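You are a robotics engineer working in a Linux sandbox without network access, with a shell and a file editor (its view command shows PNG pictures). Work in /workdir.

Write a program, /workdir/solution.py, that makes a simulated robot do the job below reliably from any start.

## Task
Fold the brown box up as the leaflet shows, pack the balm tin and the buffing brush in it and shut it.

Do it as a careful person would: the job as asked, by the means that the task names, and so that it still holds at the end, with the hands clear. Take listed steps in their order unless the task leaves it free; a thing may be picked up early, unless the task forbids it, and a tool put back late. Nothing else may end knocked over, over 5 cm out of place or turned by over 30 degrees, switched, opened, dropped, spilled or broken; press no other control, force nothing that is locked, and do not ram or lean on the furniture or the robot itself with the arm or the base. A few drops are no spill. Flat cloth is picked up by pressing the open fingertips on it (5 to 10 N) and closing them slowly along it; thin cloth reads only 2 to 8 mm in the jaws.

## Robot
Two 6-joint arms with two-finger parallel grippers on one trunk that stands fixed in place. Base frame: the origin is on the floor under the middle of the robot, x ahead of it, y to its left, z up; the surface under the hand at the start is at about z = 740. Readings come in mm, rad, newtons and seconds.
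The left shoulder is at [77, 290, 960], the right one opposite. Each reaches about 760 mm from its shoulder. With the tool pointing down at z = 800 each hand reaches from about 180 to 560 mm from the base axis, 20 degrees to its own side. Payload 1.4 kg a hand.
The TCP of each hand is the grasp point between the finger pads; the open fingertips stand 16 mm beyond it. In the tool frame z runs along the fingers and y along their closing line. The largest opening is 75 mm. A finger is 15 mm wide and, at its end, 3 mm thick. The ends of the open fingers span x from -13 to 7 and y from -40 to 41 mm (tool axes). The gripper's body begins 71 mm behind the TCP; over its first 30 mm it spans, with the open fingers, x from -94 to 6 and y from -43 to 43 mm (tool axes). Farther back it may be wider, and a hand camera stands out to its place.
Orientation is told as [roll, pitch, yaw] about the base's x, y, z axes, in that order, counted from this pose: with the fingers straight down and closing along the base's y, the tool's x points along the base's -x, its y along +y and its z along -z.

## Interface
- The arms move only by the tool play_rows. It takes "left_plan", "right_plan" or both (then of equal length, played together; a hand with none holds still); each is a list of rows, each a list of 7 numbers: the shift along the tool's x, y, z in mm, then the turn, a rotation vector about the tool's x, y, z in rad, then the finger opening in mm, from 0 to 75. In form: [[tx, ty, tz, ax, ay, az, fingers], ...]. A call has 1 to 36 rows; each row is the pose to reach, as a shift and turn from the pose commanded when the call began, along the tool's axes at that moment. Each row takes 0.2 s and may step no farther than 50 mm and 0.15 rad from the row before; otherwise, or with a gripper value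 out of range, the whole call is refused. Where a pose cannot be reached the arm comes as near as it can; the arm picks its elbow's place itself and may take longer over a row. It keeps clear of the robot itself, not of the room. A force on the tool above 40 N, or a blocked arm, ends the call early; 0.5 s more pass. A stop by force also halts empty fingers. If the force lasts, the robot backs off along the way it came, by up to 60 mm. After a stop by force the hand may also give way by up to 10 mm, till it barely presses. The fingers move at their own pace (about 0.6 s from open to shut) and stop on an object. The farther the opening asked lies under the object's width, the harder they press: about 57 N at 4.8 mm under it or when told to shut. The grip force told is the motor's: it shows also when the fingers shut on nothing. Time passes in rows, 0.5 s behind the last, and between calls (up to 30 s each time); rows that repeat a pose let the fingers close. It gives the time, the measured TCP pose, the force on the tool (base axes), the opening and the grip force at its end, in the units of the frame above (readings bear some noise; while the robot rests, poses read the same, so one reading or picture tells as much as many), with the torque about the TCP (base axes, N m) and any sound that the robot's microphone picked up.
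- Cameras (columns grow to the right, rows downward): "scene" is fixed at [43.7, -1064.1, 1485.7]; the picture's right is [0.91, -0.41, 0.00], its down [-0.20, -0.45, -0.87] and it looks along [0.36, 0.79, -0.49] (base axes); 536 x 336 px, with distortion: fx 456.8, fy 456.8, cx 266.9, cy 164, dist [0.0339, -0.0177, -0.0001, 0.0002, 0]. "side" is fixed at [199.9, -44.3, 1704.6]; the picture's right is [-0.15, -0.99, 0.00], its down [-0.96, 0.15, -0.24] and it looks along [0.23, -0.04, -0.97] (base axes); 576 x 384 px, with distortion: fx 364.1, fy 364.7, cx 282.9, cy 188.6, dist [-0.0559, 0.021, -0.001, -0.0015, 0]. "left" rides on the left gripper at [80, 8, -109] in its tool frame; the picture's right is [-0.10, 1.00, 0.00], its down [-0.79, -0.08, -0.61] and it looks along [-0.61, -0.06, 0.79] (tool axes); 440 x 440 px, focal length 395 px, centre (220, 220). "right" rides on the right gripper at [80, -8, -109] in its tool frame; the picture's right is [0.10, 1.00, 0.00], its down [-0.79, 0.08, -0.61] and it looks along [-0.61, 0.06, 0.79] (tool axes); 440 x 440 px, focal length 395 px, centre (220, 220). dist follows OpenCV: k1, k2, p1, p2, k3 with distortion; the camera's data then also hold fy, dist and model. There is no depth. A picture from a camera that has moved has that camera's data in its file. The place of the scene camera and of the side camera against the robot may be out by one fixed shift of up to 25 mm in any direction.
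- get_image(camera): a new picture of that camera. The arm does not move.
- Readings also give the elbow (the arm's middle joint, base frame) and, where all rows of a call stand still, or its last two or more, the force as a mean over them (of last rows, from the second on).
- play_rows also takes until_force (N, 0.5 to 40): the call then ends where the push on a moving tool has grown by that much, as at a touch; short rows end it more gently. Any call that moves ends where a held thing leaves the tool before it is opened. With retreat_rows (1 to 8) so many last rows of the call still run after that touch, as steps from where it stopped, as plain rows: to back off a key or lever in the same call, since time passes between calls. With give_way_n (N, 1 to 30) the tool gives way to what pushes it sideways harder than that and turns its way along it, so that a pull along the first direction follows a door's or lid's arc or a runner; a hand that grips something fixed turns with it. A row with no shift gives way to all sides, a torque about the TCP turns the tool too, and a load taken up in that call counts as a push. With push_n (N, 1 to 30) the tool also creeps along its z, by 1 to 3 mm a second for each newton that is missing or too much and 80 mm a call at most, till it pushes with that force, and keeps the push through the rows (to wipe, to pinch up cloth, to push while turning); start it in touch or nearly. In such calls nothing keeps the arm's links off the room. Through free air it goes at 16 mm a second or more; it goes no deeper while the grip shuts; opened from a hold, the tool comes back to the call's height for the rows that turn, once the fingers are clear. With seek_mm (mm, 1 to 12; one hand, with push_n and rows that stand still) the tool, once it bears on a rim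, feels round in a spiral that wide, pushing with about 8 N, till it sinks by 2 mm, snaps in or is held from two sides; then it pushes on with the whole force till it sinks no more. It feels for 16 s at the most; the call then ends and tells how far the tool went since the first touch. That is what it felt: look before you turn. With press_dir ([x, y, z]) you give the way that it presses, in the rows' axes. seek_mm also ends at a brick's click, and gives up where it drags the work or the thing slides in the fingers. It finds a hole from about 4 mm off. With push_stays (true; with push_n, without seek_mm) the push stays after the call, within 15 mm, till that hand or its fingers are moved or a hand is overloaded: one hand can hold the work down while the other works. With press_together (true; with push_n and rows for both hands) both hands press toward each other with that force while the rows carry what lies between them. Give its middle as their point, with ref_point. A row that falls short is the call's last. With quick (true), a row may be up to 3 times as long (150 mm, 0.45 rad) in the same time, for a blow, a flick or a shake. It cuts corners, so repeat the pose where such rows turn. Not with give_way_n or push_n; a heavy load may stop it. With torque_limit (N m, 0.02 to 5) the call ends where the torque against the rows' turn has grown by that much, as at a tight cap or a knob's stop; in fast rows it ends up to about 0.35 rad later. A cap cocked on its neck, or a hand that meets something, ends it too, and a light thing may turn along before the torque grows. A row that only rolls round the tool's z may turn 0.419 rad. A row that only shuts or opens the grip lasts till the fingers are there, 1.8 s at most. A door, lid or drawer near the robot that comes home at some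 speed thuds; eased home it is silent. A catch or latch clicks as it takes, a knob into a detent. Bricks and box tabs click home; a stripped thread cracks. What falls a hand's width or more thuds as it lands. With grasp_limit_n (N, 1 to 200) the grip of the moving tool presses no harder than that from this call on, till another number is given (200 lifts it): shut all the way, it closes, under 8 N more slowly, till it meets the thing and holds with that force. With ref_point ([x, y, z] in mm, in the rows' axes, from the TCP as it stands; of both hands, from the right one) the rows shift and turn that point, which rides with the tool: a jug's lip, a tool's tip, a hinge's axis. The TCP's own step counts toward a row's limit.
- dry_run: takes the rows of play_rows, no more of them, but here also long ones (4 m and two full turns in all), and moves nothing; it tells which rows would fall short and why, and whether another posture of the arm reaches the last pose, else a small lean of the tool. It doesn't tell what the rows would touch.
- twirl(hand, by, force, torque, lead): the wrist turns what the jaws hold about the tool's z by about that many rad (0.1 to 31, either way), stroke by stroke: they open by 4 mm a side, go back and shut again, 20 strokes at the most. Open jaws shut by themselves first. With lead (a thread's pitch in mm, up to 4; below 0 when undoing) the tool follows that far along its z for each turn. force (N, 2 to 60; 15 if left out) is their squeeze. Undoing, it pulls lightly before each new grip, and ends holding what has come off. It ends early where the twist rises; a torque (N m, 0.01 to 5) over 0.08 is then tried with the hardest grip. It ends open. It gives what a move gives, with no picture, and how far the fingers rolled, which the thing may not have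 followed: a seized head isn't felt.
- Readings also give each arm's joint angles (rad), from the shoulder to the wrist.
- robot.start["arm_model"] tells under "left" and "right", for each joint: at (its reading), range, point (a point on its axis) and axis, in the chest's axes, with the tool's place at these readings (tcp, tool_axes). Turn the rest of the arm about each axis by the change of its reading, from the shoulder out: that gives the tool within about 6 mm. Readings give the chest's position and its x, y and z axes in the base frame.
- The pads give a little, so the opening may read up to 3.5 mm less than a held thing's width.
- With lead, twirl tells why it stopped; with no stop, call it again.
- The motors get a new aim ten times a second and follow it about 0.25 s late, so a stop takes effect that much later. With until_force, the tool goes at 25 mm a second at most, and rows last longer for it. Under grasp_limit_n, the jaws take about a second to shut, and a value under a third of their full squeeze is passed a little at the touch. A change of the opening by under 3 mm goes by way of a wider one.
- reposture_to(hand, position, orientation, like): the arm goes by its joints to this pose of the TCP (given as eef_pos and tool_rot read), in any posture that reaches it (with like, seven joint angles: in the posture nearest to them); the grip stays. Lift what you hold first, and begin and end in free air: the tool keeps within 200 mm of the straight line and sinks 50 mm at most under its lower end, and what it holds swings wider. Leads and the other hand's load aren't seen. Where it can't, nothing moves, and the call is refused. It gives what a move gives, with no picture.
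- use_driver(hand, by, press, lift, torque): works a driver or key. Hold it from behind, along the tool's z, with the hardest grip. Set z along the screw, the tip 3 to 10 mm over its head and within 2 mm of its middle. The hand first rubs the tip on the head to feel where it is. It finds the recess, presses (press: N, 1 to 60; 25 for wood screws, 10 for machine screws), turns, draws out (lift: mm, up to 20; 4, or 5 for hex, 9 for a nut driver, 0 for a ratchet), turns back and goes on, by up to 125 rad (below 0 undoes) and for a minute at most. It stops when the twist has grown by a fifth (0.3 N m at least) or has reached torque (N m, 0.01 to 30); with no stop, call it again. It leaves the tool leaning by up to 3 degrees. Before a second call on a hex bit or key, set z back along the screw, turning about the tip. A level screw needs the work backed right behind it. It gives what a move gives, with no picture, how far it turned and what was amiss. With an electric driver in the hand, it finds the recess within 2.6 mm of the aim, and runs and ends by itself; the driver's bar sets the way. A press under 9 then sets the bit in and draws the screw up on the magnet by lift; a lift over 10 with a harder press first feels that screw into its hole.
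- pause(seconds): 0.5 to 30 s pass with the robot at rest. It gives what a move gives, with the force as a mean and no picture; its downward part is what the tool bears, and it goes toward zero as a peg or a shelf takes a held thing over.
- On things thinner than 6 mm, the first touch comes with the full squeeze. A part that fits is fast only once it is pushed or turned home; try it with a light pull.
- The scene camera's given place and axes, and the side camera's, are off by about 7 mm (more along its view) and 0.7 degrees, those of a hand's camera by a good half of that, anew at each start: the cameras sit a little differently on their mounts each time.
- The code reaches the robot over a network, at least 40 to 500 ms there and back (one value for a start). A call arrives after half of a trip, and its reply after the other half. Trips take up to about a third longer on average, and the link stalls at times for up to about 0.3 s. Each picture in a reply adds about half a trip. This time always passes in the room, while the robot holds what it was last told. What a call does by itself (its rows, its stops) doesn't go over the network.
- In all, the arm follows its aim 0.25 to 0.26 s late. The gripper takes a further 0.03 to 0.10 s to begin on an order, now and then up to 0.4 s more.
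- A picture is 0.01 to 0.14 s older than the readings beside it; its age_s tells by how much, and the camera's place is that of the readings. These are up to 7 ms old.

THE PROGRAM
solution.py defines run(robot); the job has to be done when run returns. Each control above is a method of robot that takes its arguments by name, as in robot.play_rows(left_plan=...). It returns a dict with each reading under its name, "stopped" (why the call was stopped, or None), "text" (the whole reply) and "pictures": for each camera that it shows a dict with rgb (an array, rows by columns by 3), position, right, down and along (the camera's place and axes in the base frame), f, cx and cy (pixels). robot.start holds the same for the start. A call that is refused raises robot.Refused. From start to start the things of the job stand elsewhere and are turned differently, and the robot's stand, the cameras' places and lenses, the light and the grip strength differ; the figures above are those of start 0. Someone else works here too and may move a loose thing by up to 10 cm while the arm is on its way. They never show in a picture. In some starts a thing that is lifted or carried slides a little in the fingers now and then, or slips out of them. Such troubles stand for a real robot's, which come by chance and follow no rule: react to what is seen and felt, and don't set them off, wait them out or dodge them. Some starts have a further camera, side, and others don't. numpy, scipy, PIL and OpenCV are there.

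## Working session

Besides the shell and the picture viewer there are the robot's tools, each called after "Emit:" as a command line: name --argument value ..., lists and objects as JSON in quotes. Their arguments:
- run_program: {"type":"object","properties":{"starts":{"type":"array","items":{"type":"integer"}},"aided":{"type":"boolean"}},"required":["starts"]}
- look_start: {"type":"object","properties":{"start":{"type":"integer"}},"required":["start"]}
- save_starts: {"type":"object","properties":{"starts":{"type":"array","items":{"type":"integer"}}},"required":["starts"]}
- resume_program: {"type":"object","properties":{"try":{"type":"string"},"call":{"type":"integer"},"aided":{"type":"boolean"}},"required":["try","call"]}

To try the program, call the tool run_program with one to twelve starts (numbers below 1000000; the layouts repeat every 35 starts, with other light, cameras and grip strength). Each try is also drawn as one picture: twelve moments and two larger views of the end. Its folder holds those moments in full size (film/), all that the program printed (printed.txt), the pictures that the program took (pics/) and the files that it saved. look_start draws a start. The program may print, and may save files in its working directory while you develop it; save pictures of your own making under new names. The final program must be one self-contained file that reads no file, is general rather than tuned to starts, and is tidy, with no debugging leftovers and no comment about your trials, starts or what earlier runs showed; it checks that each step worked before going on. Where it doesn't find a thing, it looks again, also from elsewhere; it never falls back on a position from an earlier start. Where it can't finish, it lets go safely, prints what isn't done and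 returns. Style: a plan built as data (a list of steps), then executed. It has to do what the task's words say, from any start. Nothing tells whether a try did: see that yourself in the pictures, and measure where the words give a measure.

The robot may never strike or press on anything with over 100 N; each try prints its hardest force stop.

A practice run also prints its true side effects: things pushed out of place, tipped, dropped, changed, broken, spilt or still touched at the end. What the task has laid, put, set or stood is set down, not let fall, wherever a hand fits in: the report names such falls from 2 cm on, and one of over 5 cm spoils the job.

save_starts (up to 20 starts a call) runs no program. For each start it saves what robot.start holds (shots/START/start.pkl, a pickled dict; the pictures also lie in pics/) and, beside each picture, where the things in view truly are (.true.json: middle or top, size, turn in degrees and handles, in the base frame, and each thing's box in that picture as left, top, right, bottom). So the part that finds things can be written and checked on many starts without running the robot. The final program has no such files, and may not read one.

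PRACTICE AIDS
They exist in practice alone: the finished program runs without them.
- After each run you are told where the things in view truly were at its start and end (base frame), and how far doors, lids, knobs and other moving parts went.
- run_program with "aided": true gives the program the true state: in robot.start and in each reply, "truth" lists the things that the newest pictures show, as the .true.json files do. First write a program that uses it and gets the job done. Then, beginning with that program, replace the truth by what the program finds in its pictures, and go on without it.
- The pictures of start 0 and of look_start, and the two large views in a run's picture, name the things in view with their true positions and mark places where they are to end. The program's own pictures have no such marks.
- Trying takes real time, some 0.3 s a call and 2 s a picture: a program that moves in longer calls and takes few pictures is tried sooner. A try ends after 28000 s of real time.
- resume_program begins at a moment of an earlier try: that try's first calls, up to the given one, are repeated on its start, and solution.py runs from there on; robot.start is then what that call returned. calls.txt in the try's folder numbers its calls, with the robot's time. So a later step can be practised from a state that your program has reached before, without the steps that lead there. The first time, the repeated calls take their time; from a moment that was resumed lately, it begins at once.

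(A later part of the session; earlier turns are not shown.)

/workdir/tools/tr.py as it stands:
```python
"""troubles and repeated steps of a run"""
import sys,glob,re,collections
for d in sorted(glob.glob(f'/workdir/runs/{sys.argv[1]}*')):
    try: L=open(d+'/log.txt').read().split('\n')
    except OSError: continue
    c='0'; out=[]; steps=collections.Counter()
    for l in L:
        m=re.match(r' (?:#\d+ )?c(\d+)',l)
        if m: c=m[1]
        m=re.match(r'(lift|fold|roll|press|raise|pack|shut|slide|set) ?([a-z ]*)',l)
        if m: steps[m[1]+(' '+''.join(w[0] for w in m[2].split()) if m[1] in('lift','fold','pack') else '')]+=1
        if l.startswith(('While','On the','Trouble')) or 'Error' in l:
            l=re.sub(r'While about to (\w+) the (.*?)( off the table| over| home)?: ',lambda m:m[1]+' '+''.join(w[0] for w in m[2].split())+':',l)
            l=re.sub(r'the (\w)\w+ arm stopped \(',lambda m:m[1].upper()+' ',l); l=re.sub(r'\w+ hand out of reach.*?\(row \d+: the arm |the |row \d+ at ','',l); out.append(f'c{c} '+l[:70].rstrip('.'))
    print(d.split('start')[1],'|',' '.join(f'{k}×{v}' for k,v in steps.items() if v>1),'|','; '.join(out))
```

Emit:
run_program --starts '[63,66,69,137,109,88,95,73,103,120,97,135]' --aided true

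```text
start 63: the program ran to its end; ended at 1888 s after 738 calls; force stops 2, the hardest at 48 N; side effects: none; picture: runs/091_start63/film.png
truly, at the start (base frame, mm): brown box middle [418.0, -280.0, 741.0], turned 171.0 degrees; balm tin middle [530.0, 25.0, 752.0], turned 85.0 degrees; brown box inside top [418.0, -282.0, 743.0], turned 171.0 degrees; buffing brush middle [441.0, 4.0, 754.0], turned -113.0 degrees; brown box right side middle [306.0, -263.0, 741.0], turned to 0.0 degrees (shut 90.0, open 0.0); brown box right front ear middle [321.0, -169.0, 741.0], turned to -0.0 degrees (shut 90.0, open 0.0); brown box right back ear middle [292.0, -355.0, 741.0], turned to 0.0 degrees (shut 90.0, open 0.0); brown box front wall middle [432.0, -188.0, 741.0], turned to -0.0 degrees (shut 90.0, open 0.0); brown box back wall middle [404.0, -372.0, 741.0], turned to -0.0 degrees (shut 90.0, open 0.0); brown box wall top middle [436.0, -163.0, 741.0], turned to -0.0 degrees (shut 90.0, open 0.0); brown box inner wall middle [439.0, -139.0, 741.0], turned to 0.0 degrees (shut 90.0, open 0.0); brown box right lid wing middle [288.0, -447.0, 741.0], turned to 0.0 degrees (shut 90.0, open 0.0); brown box lid middle [391.0, -459.0, 741.0], turned to 0.0 degrees (shut 90.0, open 0.0); brown box left side middle [530.0, -297.0, 741.0], turned to 0.0 degrees (shut 90.0, open 0.0); brown box left front ear middle [544.0, -203.0, 741.0], turned to -0.0 degrees (shut 90.0, open 0.0); brown box left back ear middle [516.0, -389.0, 741.0], turned to 0.0 degrees (shut 90.0, open 0.0)
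truly, at the end (base frame, mm): brown box middle [337.0, -166.0, 741.0], turned -20.0 degrees; balm tin middle [294.0, -175.0, 755.0], turned 154.0 degrees; brown box inside top [337.0, -165.0, 743.0], turned -20.0 degrees; buffing brush middle [376.0, -181.0, 757.0], turned -94.0 degrees
truly, parts that move: brown box right side turns from 90 (shut) to 0 (open) degrees: 0 at the start, 0 to 147.3 on the way, 89.7 at the end; brown box right front ear turns from 90 (shut) to 0 (open) degrees: -0 at the start, -26.6 to 141.9 on the way, 89.6 at the end; brown box right back ear turns from 90 (shut) to 0 (open) degrees: 0 at the start, -27.1 to 147.4 on the way, 89.3 at the end; brown box front wall turns from 90 (shut) to 0 (open) degrees: -0 at the start, -0.4 to 91.4 on the way, 89.5 at the end; brown box back wall turns from 90 (shut) to 0 (open) degrees: -0 at the start, -3.5 to 90.8 on the way, 87.2 at the end; brown box wall top turns from 90 (shut) to 0 (open) degrees: -0 at the start, -0 to 80.2 on the way, 77.6 at the end; brown box inner wall turns from 90 (shut) to 0 (open) degrees: 0 at the start, -0.1 to 121.2 on the way, 101.3 at the end; brown box right lid wing turns from 90 (shut) to 0 (open) degrees: 0 at the start, 0 to 151.9 on the way, 89.4 at the end

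start 66: the program ran to its end; ended at 1977 s after 795 calls; force stops 0; side effects: none; picture: runs/091_start66/film.png
truly, at the start (base frame, mm): brown box middle [422.0, -185.0, 741.0], turned -177.0 degrees; balm tin middle [359.0, 41.0, 752.0], turned -15.0 degrees; brown box inside top [422.0, -187.0, 743.0], turned -177.0 degrees; buffing brush middle [312.0, 149.0, 754.0], turned -13.0 degrees; brown box right side middle [309.0, -192.0, 741.0], turned to 0.0 degrees (shut 90.0, open 0.0); brown box right back ear middle [314.0, -285.0, 741.0], turned to 0.0 degrees (shut 90.0, open 0.0); brown box right front ear middle [303.0, -97.0, 741.0], turned to -0.0 degrees (shut 90.0, open 0.0); brown box back wall middle [427.0, -279.0, 741.0], turned to -0.0 degrees (shut 90.0, open 0.0); brown box front wall middle [416.0, -92.0, 741.0], turned to -0.0 degrees (shut 90.0, open 0.0); brown box wall top middle [415.0, -68.0, 741.0], turned to -0.0 degrees (shut 90.0, open 0.0); brown box inner wall middle [413.0, -43.0, 741.0], turned to 0.0 degrees (shut 90.0, open 0.0); brown box right lid wing middle [330.0, -375.0, 741.0], turned to 0.0 degrees (shut 90.0, open 0.0); brown box lid middle [432.0, -366.0, 741.0], turned to 0.0 degrees (shut 90.0, open 0.0); brown box left side middle [535.0, -179.0, 741.0], turned to 0.0 degrees (shut 90.0, open 0.0); brown box left back ear middle [540.0, -271.0, 741.0], turned to 0.0 degrees (shut 90.0, open 0.0); brown box left front ear middle [529.0, -84.0, 741.0], turned to -0.0 degrees (shut 90.0, open 0.0)
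truly, at the end (base frame, mm): brown box middle [376.0, 13.0, 741.0], turned -170.0 degrees; balm tin middle [337.0, 24.0, 755.0], turned -7.0 degrees; brown box inside top [376.0, 11.0, 743.0], turned -170.0 degrees; buffing brush middle [419.0, 13.0, 757.0], turned -79.0 degrees; buckle tab middle [330.0, -666.0, 755.0], turned -90.0 degrees; strap rest middle [330.0, -668.0, 746.0], turned -90.0 degrees
truly, parts that move: brown box right side turns from 90 (shut) to 0 (open) degrees: 0 at the start, 0 to 145.9 on the way, 89.7 at the end; brown box right back ear turns from 90 (shut) to 0 (open) degrees: 0 at the start, -23 to 158 on the way, 89.3 at the end; brown box right front ear turns from 90 (shut) to 0 (open) degrees: -0 at the start, -22.6 to 146.4 on the way, 89.5 at the end; brown box back wall turns from 90 (shut) to 0 (open) degrees: -0 at the start, -2.8 to 90.7 on the way, 87.2 at the end; brown box front wall turns from 90 (shut) to 0 (open) degrees: -0 at the start, -1.8 to 91.3 on the way, 89.3 at the end; brown box wall top turns from 90 (shut) to 0 (open) degrees: -0 at the start, -0 to 97.7 on the way, 85.2 at the end; brown box inner wall turns from 90 (shut) to 0 (open) degrees: 0 at the start, -0.7 to 107.8 on the way, 93.9 at the end; brown box right lid wing turns from 90 (shut) to 0 (open) degrees: 0 at the start, 0 to 150.5 on the way, 88.5 at the end

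start 69: the program ran to its end; ended at 1552 s after 664 calls; force stops 1, the hardest at 46 N; side effects: none; picture: runs/091_start69/film.png
truly, at the start (base frame, mm): brown box middle [495.0, -293.0, 741.0], turned -27.0 degrees; balm tin middle [361.0, -4.0, 752.0], turned 131.0 degrees; brown box inside top [496.0, -291.0, 743.0], turned -27.0 degrees; buffing brush middle [494.0, 59.0, 754.0], turned 84.0 degrees; brown box left front ear middle [351.0, -327.0, 741.0], turned to -0.0 degrees (shut 90.0, open 0.0); brown box left side middle [394.0, -242.0, 741.0], turned to 0.0 degrees (shut 90.0, open 0.0); brown box front wall middle [453.0, -376.0, 741.0], turned to -0.0 degrees (shut 90.0, open 0.0); brown box wall top middle [442.0, -398.0, 741.0], turned to -0.0 degrees (shut 90.0, open 0.0); brown box inner wall middle [431.0, -420.0, 741.0], turned to 0.0 degrees (shut 90.0, open 0.0); brown box left back ear middle [436.0, -159.0, 741.0], turned to 0.0 degrees (shut 90.0, open 0.0); brown box back wall middle [537.0, -209.0, 741.0], turned to -0.0 degrees (shut 90.0, open 0.0); brown box right front ear middle [553.0, -429.0, 741.0], turned to -0.0 degrees (shut 90.0, open 0.0); brown box right side middle [596.0, -343.0, 741.0], turned to 0.0 degrees (shut 90.0, open 0.0); brown box left lid wing middle [486.0, -82.0, 741.0], turned to 0.0 degrees (shut 90.0, open 0.0); brown box lid middle [577.0, -131.0, 741.0], turned to 0.0 degrees (shut 90.0, open 0.0); brown box right back ear middle [638.0, -261.0, 741.0], turned to 0.0 degrees (shut 90.0, open 0.0)
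truly, at the end (base frame, mm): brown box middle [408.0, -159.0, 741.0], turned -13.0 degrees; balm tin middle [369.0, -175.0, 755.0], turned -152.0 degrees; brown box inside top [408.0, -157.0, 743.0], turned -13.0 degrees; buffing brush middle [327.0, -189.0, 796.0], turned -132.0 degrees; buckle tab middle [380.0, -716.0, 755.0], turned -90.0 degrees; strap rest middle [380.0, -718.0, 746.0], turned -90.0 degrees
truly, parts that move: brown box left front ear turns from 90 (shut) to 0 (open) degrees: -0 at the start, -27.8 to 146.3 on the way, 89.5 at the end; brown box left side turns from 90 (shut) to 0 (open) degrees: 0 at the start, 0 to 147.8 on the way, 88.6 at the end; brown box front wall turns from 90 (shut) to 0 (open) degrees: -0 at the start, -1.2 to 94 on the way, 89.4 at the end; brown box wall top turns from 90 (shut) to 0 (open) degrees: -0 at the start, -0.7 to 81.2 on the way, 80.9 at the end; brown box inner wall turns from 90 (shut) to 0 (open) degrees: 0 at the start, 0 to 122.8 on the way, 98 at the end; brown box left back ear turns from 90 (shut) to 0 (open) degrees: 0 at the start, -27.8 to 158 on the way, 93.1 at the end; brown box back wall turns from 90 (shut) to 0 (open) degrees: -0 at the start, -1.5 to 67.3 on the way, 29.2 at the end; brown box right front ear turns from 90 (shut) to 0 (open) degrees: -0 at the start, -26 to 143.3 on the way, 89.9 at the end
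ERR

start 137: the program ran to its end; ended at 1756 s after 707 calls; force stops 0; side effects: none; picture: runs/091_start137/film.png
truly, at the start (base frame, mm): brown box middle [326.0, -186.0, 741.0], turned -161.0 degrees; balm tin middle [402.0, 74.0, 752.0], turned 168.0 degrees; brown box inside top [327.0, -188.0, 743.0], turned -161.0 degrees; buffing brush middle [574.0, -15.0, 754.0], turned 177.0 degrees; brown box back wall middle [356.0, -274.0, 741.0], turned to -0.0 degrees (shut 90.0, open 0.0); brown box right side middle [219.0, -222.0, 741.0], turned to 0.0 degrees (shut 90.0, open 0.0); brown box right back ear middle [249.0, -310.0, 741.0], turned to 0.0 degrees (shut 90.0, open 0.0); brown box left side middle [433.0, -150.0, 741.0], turned to 0.0 degrees (shut 90.0, open 0.0); brown box front wall middle [296.0, -98.0, 741.0], turned to -0.0 degrees (shut 90.0, open 0.0); brown box left back ear middle [463.0, -238.0, 741.0], turned to 0.0 degrees (shut 90.0, open 0.0); brown box lid middle [384.0, -358.0, 741.0], turned to -0.0 degrees (shut 90.0, open 0.0); brown box wall top middle [288.0, -74.0, 741.0], turned to -0.0 degrees (shut 90.0, open 0.0); brown box right lid wing middle [287.0, -393.0, 741.0], turned to 0.0 degrees (shut 90.0, open 0.0); brown box right front ear middle [189.0, -132.0, 741.0], turned to -0.0 degrees (shut 90.0, open 0.0); brown box left lid wing middle [483.0, -327.0, 741.0], turned to 0.0 degrees (shut 90.0, open 0.0); brown box inner wall middle [281.0, -51.0, 741.0], turned to 0.0 degrees (shut 90.0, open 0.0)
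truly, at the end (base frame, mm): brown box middle [344.0, 34.0, 741.0], turned 177.0 degrees; balm tin middle [311.0, 54.0, 755.0], turned 60.0 degrees; brown box inside top [344.0, 33.0, 743.0], turned 177.0 degrees; buffing brush middle [381.0, 32.0, 757.0], turned -77.0 degrees; buckle tab middle [280.0, -716.0, 755.0], turned -90.0 degrees; strap rest middle [280.0, -718.0, 746.0], turned -90.0 degrees
truly, parts that move: brown box back wall turns from 90 (shut) to 0 (open) degrees: -0 at the start, -2.6 to 90.8 on the way, 87.3 at the end; brown box right side turns from 90 (shut) to 0 (open) degrees: 0 at the start, 0 to 147.2 on the way, 90.2 at the end; brown box right back ear turns from 90 (shut) to 0 (open) degrees: 0 at the start, -11.9 to 159.2 on the way, 89.4 at the end; brown box left side turns from 90 (shut) to 0 (open) degrees: 0 at the start, 0 to 149 on the way, 89.7 at the end; brown box front wall turns from 90 (shut) to 0 (open) degrees: -0 at the start, -0.4 to 91.5 on the way, 89.3 at the end; brown box left back ear turns from 90 (shut) to 0 (open) degrees: 0 at the start, -31.9 to 147.1 on the way, 89.3 at the end; brown box lid turns from 90 (shut) to 0 (open) degrees: -0 at the start, -0.9 to 95.7 on the way, 95.6 at the end; brown box wall top turns from 90 (shut) to 0 (open) degrees: -0 at the start, -0 to 97.5 on the way, 94.2 at the end

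start 109: the program ran to its end; ended at 1582 s after 717 calls; force stops 0; side effects: buffing brush was let fall 5 cm into its place; picture: runs/091_start109/film.png
truly, at the start (base frame, mm): brown box middle [402.0, -195.0, 741.0], turned 145.0 degrees; balm tin middle [452.0, 48.0, 752.0], turned -75.0 degrees; brown box inside top [401.0, -197.0, 743.0], turned 145.0 degrees; buffing brush middle [592.0, -42.0, 754.0], turned 151.0 degrees; brown box back wall middle [348.0, -272.0, 741.0], turned to -0.0 degrees (shut 90.0, open 0.0); brown box lid middle [298.0, -344.0, 741.0], turned to -0.0 degrees (shut 90.0, open 0.0); brown box left lid wing middle [381.0, -405.0, 741.0], turned to 0.0 degrees (shut 90.0, open 0.0); brown box left back ear middle [441.0, -336.0, 741.0], turned to 0.0 degrees (shut 90.0, open 0.0); brown box right front ear middle [364.0, -52.0, 741.0], turned to -0.0 degrees (shut 90.0, open 0.0); brown box lid flap middle [250.0, -412.0, 741.0], turned to 0.0 degrees (shut 90.0, open 0.0); brown box right lid wing middle [212.0, -287.0, 741.0], turned to 0.0 degrees (shut 90.0, open 0.0); brown box right back ear middle [256.0, -206.0, 741.0], turned to 0.0 degrees (shut 90.0, open 0.0); brown box left side middle [494.0, -260.0, 741.0], turned to 0.0 degrees (shut 90.0, open 0.0); brown box right side middle [309.0, -130.0, 741.0], turned to 0.0 degrees (shut 90.0, open 0.0); brown box inner wall middle [484.0, -79.0, 741.0], turned to 0.0 degrees (shut 90.0, open 0.0); brown box wall top middle [470.0, -99.0, 741.0], turned to -0.0 degrees (shut 90.0, open 0.0)
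truly, at the end (base frame, mm): brown box middle [332.0, -131.0, 741.0], turned -149.0 degrees; balm tin middle [350.0, -99.0, 755.0], turned 132.0 degrees; brown box inside top [333.0, -132.0, 743.0], turned -149.0 degrees; buffing brush middle [299.0, -177.0, 758.0], turned 149.0 degrees
truly, parts that move: brown box back wall turns from 90 (shut) to 0 (open) degrees: -0 at the start, -4.1 to 60.1 on the way, 25.9 at the end; brown box lid turns from 90 (shut) to 0 (open) degrees: -0 at the start, -0.8 to 10.1 on the way, -0.8 at the end; brown box left lid wing turns from 90 (shut) to 0 (open) degrees: 0 at the start, 0 to 148.8 on the way, 88 at the end; brown box left back ear turns from 90 (shut) to 0 (open) degrees: 0 at the start, -26.8 to 149.7 on the way, 87.9 at the end; brown box right front ear turns from 90 (shut) to 0 (open) degrees: -0 at the start, -25.5 to 146.3 on the way, 89.5 at the end; brown box lid flap turns from 90 (shut) to 0 (open) degrees: 0 at the start, 0 to 104.1 on the way, 59.5 at the end; brown box right lid wing turns from 90 (shut) to 0 (open) degrees: 0 at the start, 0 to 150.9 on the way, 89.6 at the end; brown box right back ear turns from 90 (shut) to 0 (open) degrees: 0 at the start, -26 to 145.1 on the way, 82.2 at the end
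ERR

start 88: the program ran to its end; ended at 1290 s after 532 calls; force stops 1, the hardest at 40 N; side effects: none; picture: runs/091_start88/film.png
truly, at the start (base frame, mm): brown box middle [383.0, -266.0, 741.0], turned 152.0 degrees; balm tin middle [263.0, -5.0, 752.0], turned 168.0 degrees; brown box inside top [382.0, -267.0, 743.0], turned 152.0 degrees; buffing brush middle [382.0, 25.0, 754.0], turned -62.0 degrees; brown box right side middle [283.0, -213.0, 741.0], turned to 0.0 degrees (shut 90.0, open 0.0); brown box right back ear middle [240.0, -295.0, 741.0], turned to 0.0 degrees (shut 90.0, open 0.0); brown box back wall middle [340.0, -348.0, 741.0], turned to -0.0 degrees (shut 90.0, open 0.0); brown box right lid wing middle [206.0, -381.0, 741.0], turned to 0.0 degrees (shut 90.0, open 0.0); brown box right front ear middle [327.0, -129.0, 741.0], turned to -0.0 degrees (shut 90.0, open 0.0); brown box lid middle [299.0, -426.0, 741.0], turned to 0.0 degrees (shut 90.0, open 0.0); brown box front wall middle [426.0, -183.0, 741.0], turned to -0.0 degrees (shut 90.0, open 0.0); brown box wall top middle [438.0, -161.0, 741.0], turned to -0.0 degrees (shut 90.0, open 0.0); brown box left side middle [483.0, -318.0, 741.0], turned to 0.0 degrees (shut 90.0, open 0.0); brown box left back ear middle [440.0, -400.0, 741.0], turned to 0.0 degrees (shut 90.0, open 0.0); brown box inner wall middle [449.0, -139.0, 741.0], turned to 0.0 degrees (shut 90.0, open 0.0); brown box left lid wing middle [389.0, -477.0, 741.0], turned to 0.0 degrees (shut 90.0, open 0.0)
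truly, at the end (base frame, mm): brown box middle [435.0, -193.0, 741.0], turned 121.0 degrees; balm tin middle [257.0, -537.0, 752.0], turned -41.0 degrees; brown box inside top [434.0, -194.0, 743.0], turned 121.0 degrees; buffing brush middle [700.0, -537.0, 754.0], turned -30.0 degrees; brown box left back ear middle [413.0, -285.0, 763.0], turned to 93.5 degrees (shut 90.0, open 0.0); brown box left lid wing middle [331.0, -376.0, 748.0], turned to 23.9 degrees (shut 90.0, open 0.0); brown box left side middle [483.0, -272.0, 763.0], turned to 88.7 degrees (shut 90.0, open 0.0); brown box back wall middle [356.0, -242.0, 741.0], turned to 0.0 degrees (shut 90.0, open 0.0); brown box lid middle [280.0, -287.0, 742.0], turned to 0.2 degrees (shut 90.0, open 0.0); brown box right back ear middle [341.0, -171.0, 763.0], turned to 87.6 degrees (shut 90.0, open 0.0); brown box left front ear middle [527.0, -213.0, 764.0], turned to 89.5 degrees (shut 90.0, open 0.0); brown box lid flap middle [209.0, -331.0, 742.0], turned to 1.4 degrees (shut 90.0, open 0.0); brown box wall top middle [494.0, -157.0, 785.0], turned to 83.3 degrees (shut 90.0, open 0.0); brown box right lid wing middle [233.0, -215.0, 758.0], turned to 91.1 degrees (shut 90.0, open 0.0); brown box inner wall middle [490.0, -159.0, 764.0], turned to 95.6 degrees (shut 90.0, open 0.0); brown box front wall middle [497.0, -156.0, 763.0], turned to 89.3 degrees (shut 90.0, open 0.0)
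truly, parts that move: brown box right side turns from 90 (shut) to 0 (open) degrees: 0 at the start, 0 to 146.9 on the way, 88.8 at the end; brown box right back ear turns from 90 (shut) to 0 (open) degrees: 0 at the start, -25.6 to 149.1 on the way, 87.6 at the end; brown box back wall turns from 90 (shut) to 0 (open) degrees: -0 at the start, -2.8 to 2.1 on the way, 0 at the end; brown box right lid wing turns from 90 (shut) to 0 (open) degrees: 0 at the start, 0 to 153.2 on the way, 91.1 at the end; brown box right front ear turns from 90 (shut) to 0 (open) degrees: -0 at the start, -25.1 to 139.5 on the way, 89.5 at the end; brown box lid turns from 90 (shut) to 0 (open) degrees: 0 at the start, -1.2 to 2.1 on the way, 0.2 at the end; brown box front wall turns from 90 (shut) to 0 (open) degrees: -0 at the start, -0.4 to 91.5 on the way, 89.3 at the end; brown box wall top turns from 90 (shut) to 0 (open) degrees: -0 at the start, -0 to 83.6 on the way, 83.3 at the end
ERR

start 95: the program ran to its end; ended at 1531 s after 637 calls; force stops 0; side effects: none; picture: runs/091_start95/film.png
truly, at the start (base frame, mm): brown box middle [528.0, -194.0, 741.0], turned 143.0 degrees; balm tin middle [396.0, 131.0, 752.0], turned 179.0 degrees; brown box inside top [527.0, -195.0, 743.0], turned 143.0 degrees; buffing brush middle [603.0, 63.0, 754.0], turned -174.0 degrees; brown box right back ear middle [382.0, -199.0, 741.0], turned to 0.0 degrees (shut 90.0, open 0.0); brown box right lid wing middle [334.0, -277.0, 741.0], turned to 0.0 degrees (shut 90.0, open 0.0); brown box right side middle [438.0, -125.0, 741.0], turned to 0.0 degrees (shut 90.0, open 0.0); brown box lid middle [418.0, -338.0, 741.0], turned to 0.0 degrees (shut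 90.0, open 0.0); brown box back wall middle [471.0, -268.0, 741.0], turned to -0.0 degrees (shut 90.0, open 0.0); brown box lid flap middle [367.0, -404.0, 741.0], turned to 0.0 degrees (shut 90.0, open 0.0); brown box right front ear middle [496.0, -49.0, 741.0], turned to -0.0 degrees (shut 90.0, open 0.0); brown box left lid wing middle [498.0, -402.0, 741.0], turned to 0.0 degrees (shut 90.0, open 0.0); brown box front wall middle [584.0, -119.0, 741.0], turned to -0.0 degrees (shut 90.0, open 0.0); brown box left back ear middle [561.0, -336.0, 741.0], turned to 0.0 degrees (shut 90.0, open 0.0); brown box wall top middle [600.0, -100.0, 741.0], turned to -0.0 degrees (shut 90.0, open 0.0); brown box left side middle [618.0, -262.0, 741.0], turned to 0.0 degrees (shut 90.0, open 0.0)
truly, at the end (base frame, mm): brown box middle [404.0, 64.0, 741.0], turned -176.0 degrees; balm tin middle [439.0, 74.0, 755.0], turned 154.0 degrees; brown box inside top [405.0, 62.0, 743.0], turned -176.0 degrees; buffing brush middle [360.0, 52.0, 757.0], turned 94.0 degrees
truly, parts that move: brown box right back ear turns from 90 (shut) to 0 (open) degrees: 0 at the start, -26.6 to 147.1 on the way, 89.3 at the end; brown box right lid wing turns from 90 (shut) to 0 (open) degrees: 0 at the start, 0 to 155.6 on the way, 91.9 at the end; brown box right side turns from 90 (shut) to 0 (open) degrees: 0 at the start, 0 to 147.2 on the way, 89.7 at the end; brown box lid turns from 90 (shut) to 0 (open) degrees: 0 at the start, -1 to 95.6 on the way, 95.6 at the end; brown box back wall turns from 90 (shut) to 0 (open) degrees: -0 at the start, -2.3 to 90.7 on the way, 87.3 at the end; brown box lid flap turns from 90 (shut) to 0 (open) degrees: 0 at the start, 0 to 112.7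 on the way, 84 at the end; brown box right front ear turns from 90 (shut) to 0 (open) degrees: -0 at the start, -26.1 to 142.8 on the way, 89.5 at the end; brown box left lid wing turns from 90 (shut) to 0 (open) degrees: 0 at the start, 0 to 151.3 on the way, 89.1 at the end

start 73: the program ran to its end; ended at 1657 s after 654 calls; force stops 1, the hardest at 40 N; side effects: none; picture: runs/091_start73/film.png
truly, at the start (base frame, mm): brown box middle [431.0, -93.0, 741.0], turned 144.0 degrees; balm tin middle [441.0, 124.0, 752.0], turned -102.0 degrees; brown box inside top [430.0, -94.0, 743.0], turned 144.0 degrees; buffing brush middle [564.0, 168.0, 754.0], turned -71.0 degrees; brown box right back ear middle [285.0, -100.0, 741.0], turned to 0.0 degrees (shut 90.0, open 0.0); brown box back wall middle [375.0, -168.0, 741.0], turned to -0.0 degrees (shut 90.0, open 0.0); brown box right lid wing middle [238.0, -180.0, 741.0], turned to 0.0 degrees (shut 90.0, open 0.0); brown box right side middle [339.0, -26.0, 741.0], turned to 0.0 degrees (shut 90.0, open 0.0); brown box lid middle [323.0, -239.0, 741.0], turned to -0.0 degrees (shut 90.0, open 0.0); brown box lid flap middle [274.0, -306.0, 741.0], turned to 0.0 degrees (shut 90.0, open 0.0); brown box left back ear middle [467.0, -234.0, 741.0], turned to 0.0 degrees (shut 90.0, open 0.0); brown box left lid wing middle [405.0, -302.0, 741.0], turned to 0.0 degrees (shut 90.0, open 0.0); brown box right front ear middle [396.0, 51.0, 741.0], turned to -0.0 degrees (shut 90.0, open 0.0); brown box front wall middle [486.0, -18.0, 741.0], turned to -0.0 degrees (shut 90.0, open 0.0); brown box left side middle [522.0, -160.0, 741.0], turned to 0.0 degrees (shut 90.0, open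 0.0); brown box wall top middle [501.0, 3.0, 741.0], turned to -0.0 degrees (shut 90.0, open 0.0)
truly, at the end (base frame, mm): brown box middle [347.0, 62.0, 741.0], turned -178.0 degrees; balm tin middle [309.0, 84.0, 755.0], turned -162.0 degrees; brown box inside top [347.0, 60.0, 743.0], turned -178.0 degrees; buffing brush middle [375.0, 42.0, 761.0], turned 72.0 degrees; buckle tab middle [330.0, -616.0, 755.0], turned -90.0 degrees; strap rest middle [330.0, -618.0, 746.0], turned -90.0 degrees
truly, parts that move: brown box right back ear turns from 90 (shut) to 0 (open) degrees: 0 at the start, -27.7 to 144.6 on the way, 89.3 at the end; brown box back wall turns from 90 (shut) to 0 (open) degrees: -0 at the start, -2.1 to 90.6 on the way, 87.2 at the end; brown box right lid wing turns from 90 (shut) to 0 (open) degrees: 0 at the start, 0 to 155.6 on the way, 91.5 at the end; brown box right side turns from 90 (shut) to 0 (open) degrees: 0 at the start, 0 to 147.5 on the way, 89.7 at the end; brown box lid turns from 90 (shut) to 0 (open) degrees: -0 at the start, -2.4 to 95.4 on the way, 95.2 at the end; brown box lid flap turns from 90 (shut) to 0 (open) degrees: 0 at the start, 0 to 112.1 on the way, 84.3 at the end; brown box left back ear turns from 90 (shut) to 0 (open) degrees: 0 at the start, -30.1 to 159.1 on the way, 89.4 at the end; brown box left lid wing turns from 90 (shut) to 0 (open) degrees: 0 at the start, 0 to 155.7 on the way, 92 at the end

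start 103: the program ran to its end; ended at 1440 s after 666 calls; force stops 0; side effects: none; picture: runs/091_start103/film.png
truly, at the start (base frame, mm): brown box middle [410.0, -238.0, 741.0], turned -171.0 degrees; balm tin middle [324.0, 51.0, 752.0], turned -40.0 degrees; brown box inside top [410.0, -240.0, 743.0], turned -171.0 degrees; buffing brush middle [578.0, -16.0, 754.0], turned -168.0 degrees; brown box right side middle [298.0, -255.0, 741.0], turned to 0.0 degrees (shut 90.0, open 0.0); brown box right back ear middle [313.0, -347.0, 741.0], turned to 0.0 degrees (shut 90.0, open 0.0); brown box right front ear middle [284.0, -161.0, 741.0], turned to -0.0 degrees (shut 90.0, open 0.0); brown box back wall middle [424.0, -330.0, 741.0], turned to -0.0 degrees (shut 90.0, open 0.0); brown box front wall middle [396.0, -146.0, 741.0], turned to -0.0 degrees (shut 90.0, open 0.0); brown box right lid wing middle [336.0, -436.0, 741.0], turned to 0.0 degrees (shut 90.0, open 0.0); brown box wall top middle [392.0, -121.0, 741.0], turned to -0.0 degrees (shut 90.0, open 0.0); brown box inner wall middle [388.0, -97.0, 741.0], turned to 0.0 degrees (shut 90.0, open 0.0); brown box lid middle [438.0, -417.0, 741.0], turned to 0.0 degrees (shut 90.0, open 0.0); brown box left side middle [522.0, -221.0, 741.0], turned to 0.0 degrees (shut 90.0, open 0.0); brown box left back ear middle [536.0, -312.0, 741.0], turned to 0.0 degrees (shut 90.0, open 0.0); brown box left front ear middle [507.0, -127.0, 741.0], turned to -0.0 degrees (shut 90.0, open 0.0)
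truly, at the end (base frame, mm): brown box middle [389.0, 31.0, 741.0], turned 168.0 degrees; balm tin middle [352.0, 45.0, 755.0], turned 41.0 degrees; brown box inside top [388.0, 30.0, 743.0], turned 168.0 degrees; buffing brush middle [429.0, 15.0, 757.0], turned -101.0 degrees; buckle tab middle [330.0, -716.0, 755.0], turned -90.0 degrees; strap rest middle [330.0, -718.0, 746.0], turned -90.0 degrees
truly, parts that move: brown box right side turns from 90 (shut) to 0 (open) degrees: 0 at the start, 0 to 147 on the way, 89.7 at the end; brown box right back ear turns from 90 (shut) to 0 (open) degrees: 0 at the start, -26.1 to 154 on the way, 89.3 at the end; brown box right front ear turns from 90 (shut) to 0 (open) degrees: -0 at the start, -25.6 to 143 on the way, 89.5 at the end; brown box back wall turns from 90 (shut) to 0 (open) degrees: -0 at the start, -1.4 to 90.8 on the way, 87.2 at the end; brown box front wall turns from 90 (shut) to 0 (open) degrees: -0 at the start, -0.4 to 92.2 on the way, 89.3 at the end; brown box right lid wing turns from 90 (shut) to 0 (open) degrees: 0 at the start, 0 to 152 on the way, 89.7 at the end; brown box wall top turns from 90 (shut) to 0 (open) degrees: -0 at the start, -0 to 90.2 on the way, 86.7 at the end; brown box inner wall turns from 90 (shut) to 0 (open) degrees: 0 at the start, 0 to 118.5 on the way, 92.4 at the end

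start 120: the program ran to its end; ended at 1868 s after 692 calls; force stops 1, the hardest at 40 N; side effects: none; picture: runs/091_start120/film.png
truly, at the start (base frame, mm): brown box middle [518.0, -192.0, 741.0], turned -4.0 degrees; balm tin middle [422.0, 124.0, 752.0], turned -159.0 degrees; brown box inside top [518.0, -190.0, 743.0], turned -4.0 degrees; buffing brush middle [716.0, 70.0, 754.0], turned -27.0 degrees; brown box left lid wing middle [429.0, -1.0, 741.0], turned to 0.0 degrees (shut 90.0, open 0.0); brown box left back ear middle [413.0, -91.0, 741.0], turned to 0.0 degrees (shut 90.0, open 0.0); brown box lid flap middle [538.0, 72.0, 741.0], turned to 0.0 degrees (shut 90.0, open 0.0); brown box lid middle [532.0, -11.0, 741.0], turned to 0.0 degrees (shut 90.0, open 0.0); buckle tab middle [430.0, -666.0, 755.0], turned -90.0 degrees; strap rest middle [430.0, -668.0, 746.0], turned -90.0 degrees; brown box left front ear middle [398.0, -278.0, 741.0], turned to -0.0 degrees (shut 90.0, open 0.0); brown box back wall middle [525.0, -99.0, 741.0], turned to -0.0 degrees (shut 90.0, open 0.0); brown box left side middle [405.0, -183.0, 741.0], turned to 0.0 degrees (shut 90.0, open 0.0); brown box inner wall middle [508.0, -334.0, 741.0], turned to 0.0 degrees (shut 90.0, open 0.0); brown box wall top middle [509.0, -310.0, 741.0], turned to -0.0 degrees (shut 90.0, open 0.0); brown box right lid wing middle [635.0, -16.0, 741.0], turned to 0.0 degrees (shut 90.0, open 0.0)
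truly, at the end (base frame, mm): brown box middle [441.0, 77.0, 741.0], turned -173.0 degrees; balm tin middle [469.0, 75.0, 755.0], turned -102.0 degrees; brown box inside top [441.0, 76.0, 743.0], turned -173.0 degrees; buffing brush middle [401.0, 59.0, 757.0], turned -81.0 degrees
truly, parts that move: brown box left lid wing turns from 90 (shut) to 0 (open) degrees: 0 at the start, 0 to 151.1 on the way, 88.8 at the end; brown box left back ear turns from 90 (shut) to 0 (open) degrees: 0 at the start, -24.8 to 159.1 on the way, 89.3 at the end; brown box lid flap turns from 90 (shut) to 0 (open) degrees: 0 at the start, 0 to 112.8 on the way, 83.9 at the end; brown box lid turns from 90 (shut) to 0 (open) degrees: 0 at the start, -0.7 to 95.7 on the way, 95.6 at the end; brown box left front ear turns from 90 (shut) to 0 (open) degrees: -0 at the start, -24.3 to 146.6 on the way, 89.5 at the end; brown box back wall turns from 90 (shut) to 0 (open) degrees: -0 at the start, -1.1 to 90.7 on the way, 87.2 at the end; brown box left side turns from 90 (shut) to 0 (open) degrees: 0 at the start, 0 to 146.6 on the way, 89.7 at the end; brown box inner wall turns from 90 (shut) to 0 (open) degrees: 0 at the start, -1.1 to 114 on the way, 94 at the end

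start 97: the program ran to its end; ended at 1248 s after 551 calls; force stops 0; side effects: balm tin was let fall 3 cm into its place; picture: runs/091_start97/film.png
truly, at the start (base frame, mm): brown box middle [424.0, -321.0, 741.0], turned 10.0 degrees; balm tin middle [308.0, 63.0, 752.0], turned 136.0 degrees; brown box inside top [424.0, -319.0, 743.0], turned 10.0 degrees; buffing brush middle [290.0, -53.0, 754.0], turned 62.0 degrees; brown box left side middle [313.0, -340.0, 741.0], turned to 0.0 degrees (shut 90.0, open 0.0); brown box left front ear middle [329.0, -434.0, 741.0], turned to -0.0 degrees (shut 90.0, open 0.0); brown box left back ear middle [297.0, -249.0, 741.0], turned to 0.0 degrees (shut 90.0, open 0.0); brown box lid flap middle [380.0, -60.0, 741.0], turned to 0.0 degrees (shut 90.0, open 0.0); brown box left lid wing middle [292.0, -157.0, 741.0], turned to 0.0 degrees (shut 90.0, open 0.0); brown box front wall middle [440.0, -413.0, 741.0], turned to -0.0 degrees (shut 90.0, open 0.0); brown box back wall middle [409.0, -229.0, 741.0], turned to -0.0 degrees (shut 90.0, open 0.0); brown box wall top middle [444.0, -437.0, 741.0], turned to -0.0 degrees (shut 90.0, open 0.0); brown box lid middle [394.0, -142.0, 741.0], turned to 0.0 degrees (shut 90.0, open 0.0); brown box inner wall middle [448.0, -461.0, 741.0], turned to 0.0 degrees (shut 90.0, open 0.0); brown box right side middle [536.0, -302.0, 741.0], turned to 0.0 degrees (shut 90.0, open 0.0); brown box right front ear middle [552.0, -396.0, 741.0], turned to -0.0 degrees (shut 90.0, open 0.0)
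truly, at the end (base frame, mm): brown box middle [353.0, -205.0, 741.0], turned -155.0 degrees; balm tin middle [355.0, -104.0, 767.0], turned -155.0 degrees; brown box inside top [353.0, -206.0, 743.0], turned -155.0 degrees; buffing brush middle [289.0, -53.0, 754.0], turned 63.0 degrees
truly, parts that move: brown box left side turns from 90 (shut) to 0 (open) degrees: 0 at the start, 0 to 148.1 on the way, 89 at the end; brown box left front ear turns from 90 (shut) to 0 (open) degrees: -0 at the start, -27.8 to 146.1 on the way, 89.5 at the end; brown box left back ear turns from 90 (shut) to 0 (open) degrees: 0 at the start, -27.8 to 158.7 on the way, 93.4 at the end; brown box lid flap turns from 90 (shut) to 0 (open) degrees: 0 at the start, 0 to 112.5 on the way, 65.7 at the end; brown box left lid wing turns from 90 (shut) to 0 (open) degrees: 0 at the start, 0 to 151.1 on the way, 89.6 at the end; brown box front wall turns from 90 (shut) to 0 (open) degrees: -0 at the start, -0.4 to 92.3 on the way, 89.3 at the end; brown box back wall turns from 90 (shut) to 0 (open) degrees: -0 at the start, -2.1 to 66.6 on the way, 31.3 at the end; brown box wall top turns from 90 (shut) to 0 (open) degrees: -0 at the start, -0 to 89.7 on the way, 88.3 at the end
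ERR

start 135: the program ran to its end; ended at 1866 s after 815 calls; force stops 0; side effects: balm tin was let fall 4 cm into its place; picture: runs/091_start135/film.png
truly, at the start (base frame, mm): brown box middle [374.0, -250.0, 741.0], turned 10.0 degrees; balm tin middle [374.0, 144.0, 752.0], turned 77.0 degrees; brown box inside top [374.0, -248.0, 743.0], turned 10.0 degrees; buffing brush middle [567.0, 47.0, 754.0], turned -37.0 degrees; brown box left side middle [263.0, -270.0, 741.0], turned to 0.0 degrees (shut 90.0, open 0.0); brown box back wall middle [357.0, -158.0, 741.0], turned to -0.0 degrees (shut 90.0, open 0.0); brown box left back ear middle [246.0, -179.0, 741.0], turned to 0.0 degrees (shut 90.0, open 0.0); brown box front wall middle [391.0, -341.0, 741.0], turned to -0.0 degrees (shut 90.0, open 0.0); brown box left front ear middle [280.0, -364.0, 741.0], turned to -0.0 degrees (shut 90.0, open 0.0); brown box wall top middle [395.0, -366.0, 741.0], turned to -0.0 degrees (shut 90.0, open 0.0); brown box lid middle [341.0, -71.0, 741.0], turned to 0.0 degrees (shut 90.0, open 0.0); brown box right side middle [485.0, -229.0, 741.0], turned to 0.0 degrees (shut 90.0, open 0.0); brown box left lid wing middle [239.0, -87.0, 741.0], turned to 0.0 degrees (shut 90.0, open 0.0); brown box right back ear middle [468.0, -138.0, 741.0], turned to 0.0 degrees (shut 90.0, open 0.0); brown box inner wall middle [400.0, -390.0, 741.0], turned to 0.0 degrees (shut 90.0, open 0.0); brown box right front ear middle [502.0, -323.0, 741.0], turned to -0.0 degrees (shut 90.0, open 0.0)
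truly, at the end (base frame, mm): brown box middle [362.0, -135.0, 741.0], turned -147.0 degrees; balm tin middle [374.0, -183.0, 770.0], turned 10.0 degrees; brown box inside top [363.0, -137.0, 743.0], turned -147.0 degrees; buffing brush middle [593.0, -544.0, 754.0], turned -1.0 degrees; buckle tab middle [280.0, -666.0, 755.0], turned -90.0 degrees; strap rest middle [280.0, -668.0, 746.0], turned -90.0 degrees; brown box right lid wing middle [376.0, -315.0, 815.0], turned to 93.0 degrees (shut 90.0, open 0.0)
truly, parts that move: brown box left side turns from 90 (shut) to 0 (open) degrees: 0 at the start, 0 to 146.6 on the way, 89 at the end; brown box back wall turns from 90 (shut) to 0 (open) degrees: -0 at the start, -0.5 to 70 on the way, 32.7 at the end; brown box left back ear turns from 90 (shut) to 0 (open) degrees: 0 at the start, -24.8 to 155.5 on the way, 91.4 at the end; brown box front wall turns from 90 (shut) to 0 (open) degrees: -0 at the start, -0.7 to 91.1 on the way, 89.3 at the end; brown box left front ear turns from 90 (shut) to 0 (open) degrees: -0 at the start, -24.4 to 145.8 on the way, 89.5 at the end; brown box wall top turns from 90 (shut) to 0 (open) degrees: -0 at the start, -0.6 to 96.9 on the way, 89 at the end; brown box lid turns from 90 (shut) to 0 (open) degrees: 0 at the start, -1.4 to 0.7 on the way, -0.7 at the end; brown box right side turns from 90 (shut) to 0 (open) degrees: 0 at the start, 0 to 147.7 on the way, 89 at the end
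ERR
```

```bash
cd /workdir; cat /tmp/s1.txt; python3 tools/tr.py 091; for d in runs/091*; do echo $d $(grep DROP $d/log.txt) $(tail -2 $d/log.txt | cut -c1-150); done
```

```text
28 ok slides 9 asides 1 [ 339. -176.] -19  calls 368 cpu 108
103 | lift ls×2 lift rs×2 slide×10 pack t×2 pack b×2 | c542 pack t:fingers missed tin; c570 pack b:forced drop
109 | lift ls×2 lift rs×3 slide×7 fold lbe×2 lift iw×2 roll×2 lift lw×2 lift rw×2 pack t×2 | c367 roll fw:inner wall did not go down; c631 pack t:fingers missed tin; c661 pack b:forced drop; c677 Trouble('brush is nowhere to be seen') [('run', 2872), ('main', 2904),
120 | lift ls×3 slide×11 lift iw×3 pack t×2 | c582 pack t:forced drop
135 | lift rs×2 lift ls×7 set×3 slide×9 lift iw×2 lift rw×3 fold rw×2 pack t×2 | c90 lift ls:finger missed edge of left side; c121 lift ls:finger missed edge of left side; c738 pack t:forced drop; c752 pack t:tin is not where it was; c776 Trouble('tin is nowhere to be seen') [('run', 2872), ('main', 2904), (
137 | lift ls×2 slide×10 lift rs×2 set×2 lift iw×2 pack b×2 | c615 pack b:forced drop
63 | lift ls×5 lift rs×3 slide×8 lift iw×3 lift rw×2 fold lw×2 | c71 lift ls:R row 2  at 40 N; c467 lift rw:a place is out of right arm's reach; c517 fold lw:R row 12  at 48 N
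66 | lift rs×2 set×8 slide×10 lift iw×3 roll×2 | c123 fold rs:brush is not where it was; c130 fold rs:brush is not where it was; c144 fold rs:brush is not where it was; c151 fold rs:brush is not where it was; c165 fold rs:brush is not where it was; c179 fold rs:brush is not where it was; c443 roll fw:there is no free way for right hand; c651 raise latbw:a place is out of right arm's reach
69 | lift ls×3 lift rs×2 slide×9 roll×2 | c314 roll fw:R row 3  at 46 N; c576 pack b:forced drop; c625 Trouble('brush is nowhere to be seen') [('run', 2872), ('main', 2904),
73 | lift rs×2 lift ls×2 fold ls×2 slide×6 lift iw×2 lift lw×2 pack b×2 | c118 While looking, box cannot be made out any more; c563 pack b:forced drop
88 | lift rs×2 slide×8 lift iw×2 set×4 | c532 Trouble('there is no place on table from which to fold left wing') [('
95 | lift rs×2 slide×8 lift iw×2 fold rw×2 fold f×2 | 
97 | lift rs×2 lift ls×2 slide×6 | c495 pack t:forced drop; c512 Trouble('tin is nowhere to be seen') [('run', 2872), ('main', 2904), (
runs/091_start103 DROP brush 0.38 #64 c665 [388. 29.] 168 88 91 | 85 89 90 98 | 89 85 95 | 87 93 | 90 94 87 ck2 ! rfe-5 end t 1439.6 cpu 205
runs/091_start109 DROP brush 0.83 Trouble('the brush is nowhere to be seen') [('run', 2872), ('main', 2904), ('complete', 2308), ('find_lost_items', 1960)] [] end t 1581.5 cpu 220
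runs/091_start120 DROP tin 0.71 #69 c691 [442. 79.] -173 86 90 | 85 88 89 96 | 90 85 95 | 84 93 | 89 89 87 ck2 ! lbe+6 tin [10. 0.] brush [-2. 9.] end t 1867.4 cpu 200
runs/091_start135 DROP tin 0.76 Trouble('the tin is nowhere to be seen') [('run', 2872), ('main', 2904), ('complete', 2308), ('find_lost_items', 1960)] [] end t 1865.9 cpu 282
runs/091_start137 DROP brush 0.2 #67 c706 [341. 30.] 176 90 90 | 90 87 94 87 | 89 86 95 | 86 94 | 92 90 87 ck2 !d[-1 3]-1 wt-8 iw+10 brush [-3. -9.] end t 1756.4 cpu 227
runs/091_start63 DROP brush 0.52 #74 c737 [ 336. -167.] -20 90 89 | 85 90 88 97 | 89 84 95 | 87 93 | 91 92 87 ck2 ! lbe+8 wt+7 iw-6 brush [-3. 6.] end t 1888.2 cpu 229
runs/091_start66 #74 c794 [376. 11.] -170 90 91 | 87 86 95 89 | 89 85 95 | 88 93 | 89 89 87 ck2 ! rbe+6 end t 1976.6 cpu 331
runs/091_start69 DROP brush 0.52 Trouble('the brush is nowhere to be seen') [('run', 2872), ('main', 2904), ('complete', 2308), ('find_lost_items', 1960)] [] end t 1551.4 cpu 231
runs/091_start73 DROP brush 0.64 #62 c653 [346. 62.] -178 86 92 | 88 86 86 95 | 89 85 95 | 86 93 | 93 93 87 ck2 ! lbe+6 wt-7 iw+8 brush [15. 16.] end t 1656.8 cpu 224
runs/091_start88 Trouble('there is no place on the table from which to fold the left wing') [('run', 2872), ('main', 2904), ('complete', 2329)] [] end t 1288.7 cpu 213
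runs/091_start95 DROP brush 0.91 #62 c636 [404. 63.] -176 88 91 | 84 88 86 98 | 89 85 95 | 87 92 | 92 90 87 ck2 ! rfe-5 lbe+9 end t 1530.9 cpu 189
runs/091_start97 DROP tin 0.76 Trouble('the tin is nowhere to be seen') [('run', 2872), ('main', 2904), ('complete', 2308), ('find_lost_items', 1960)] [] end t 1247.6 cpu 160
```

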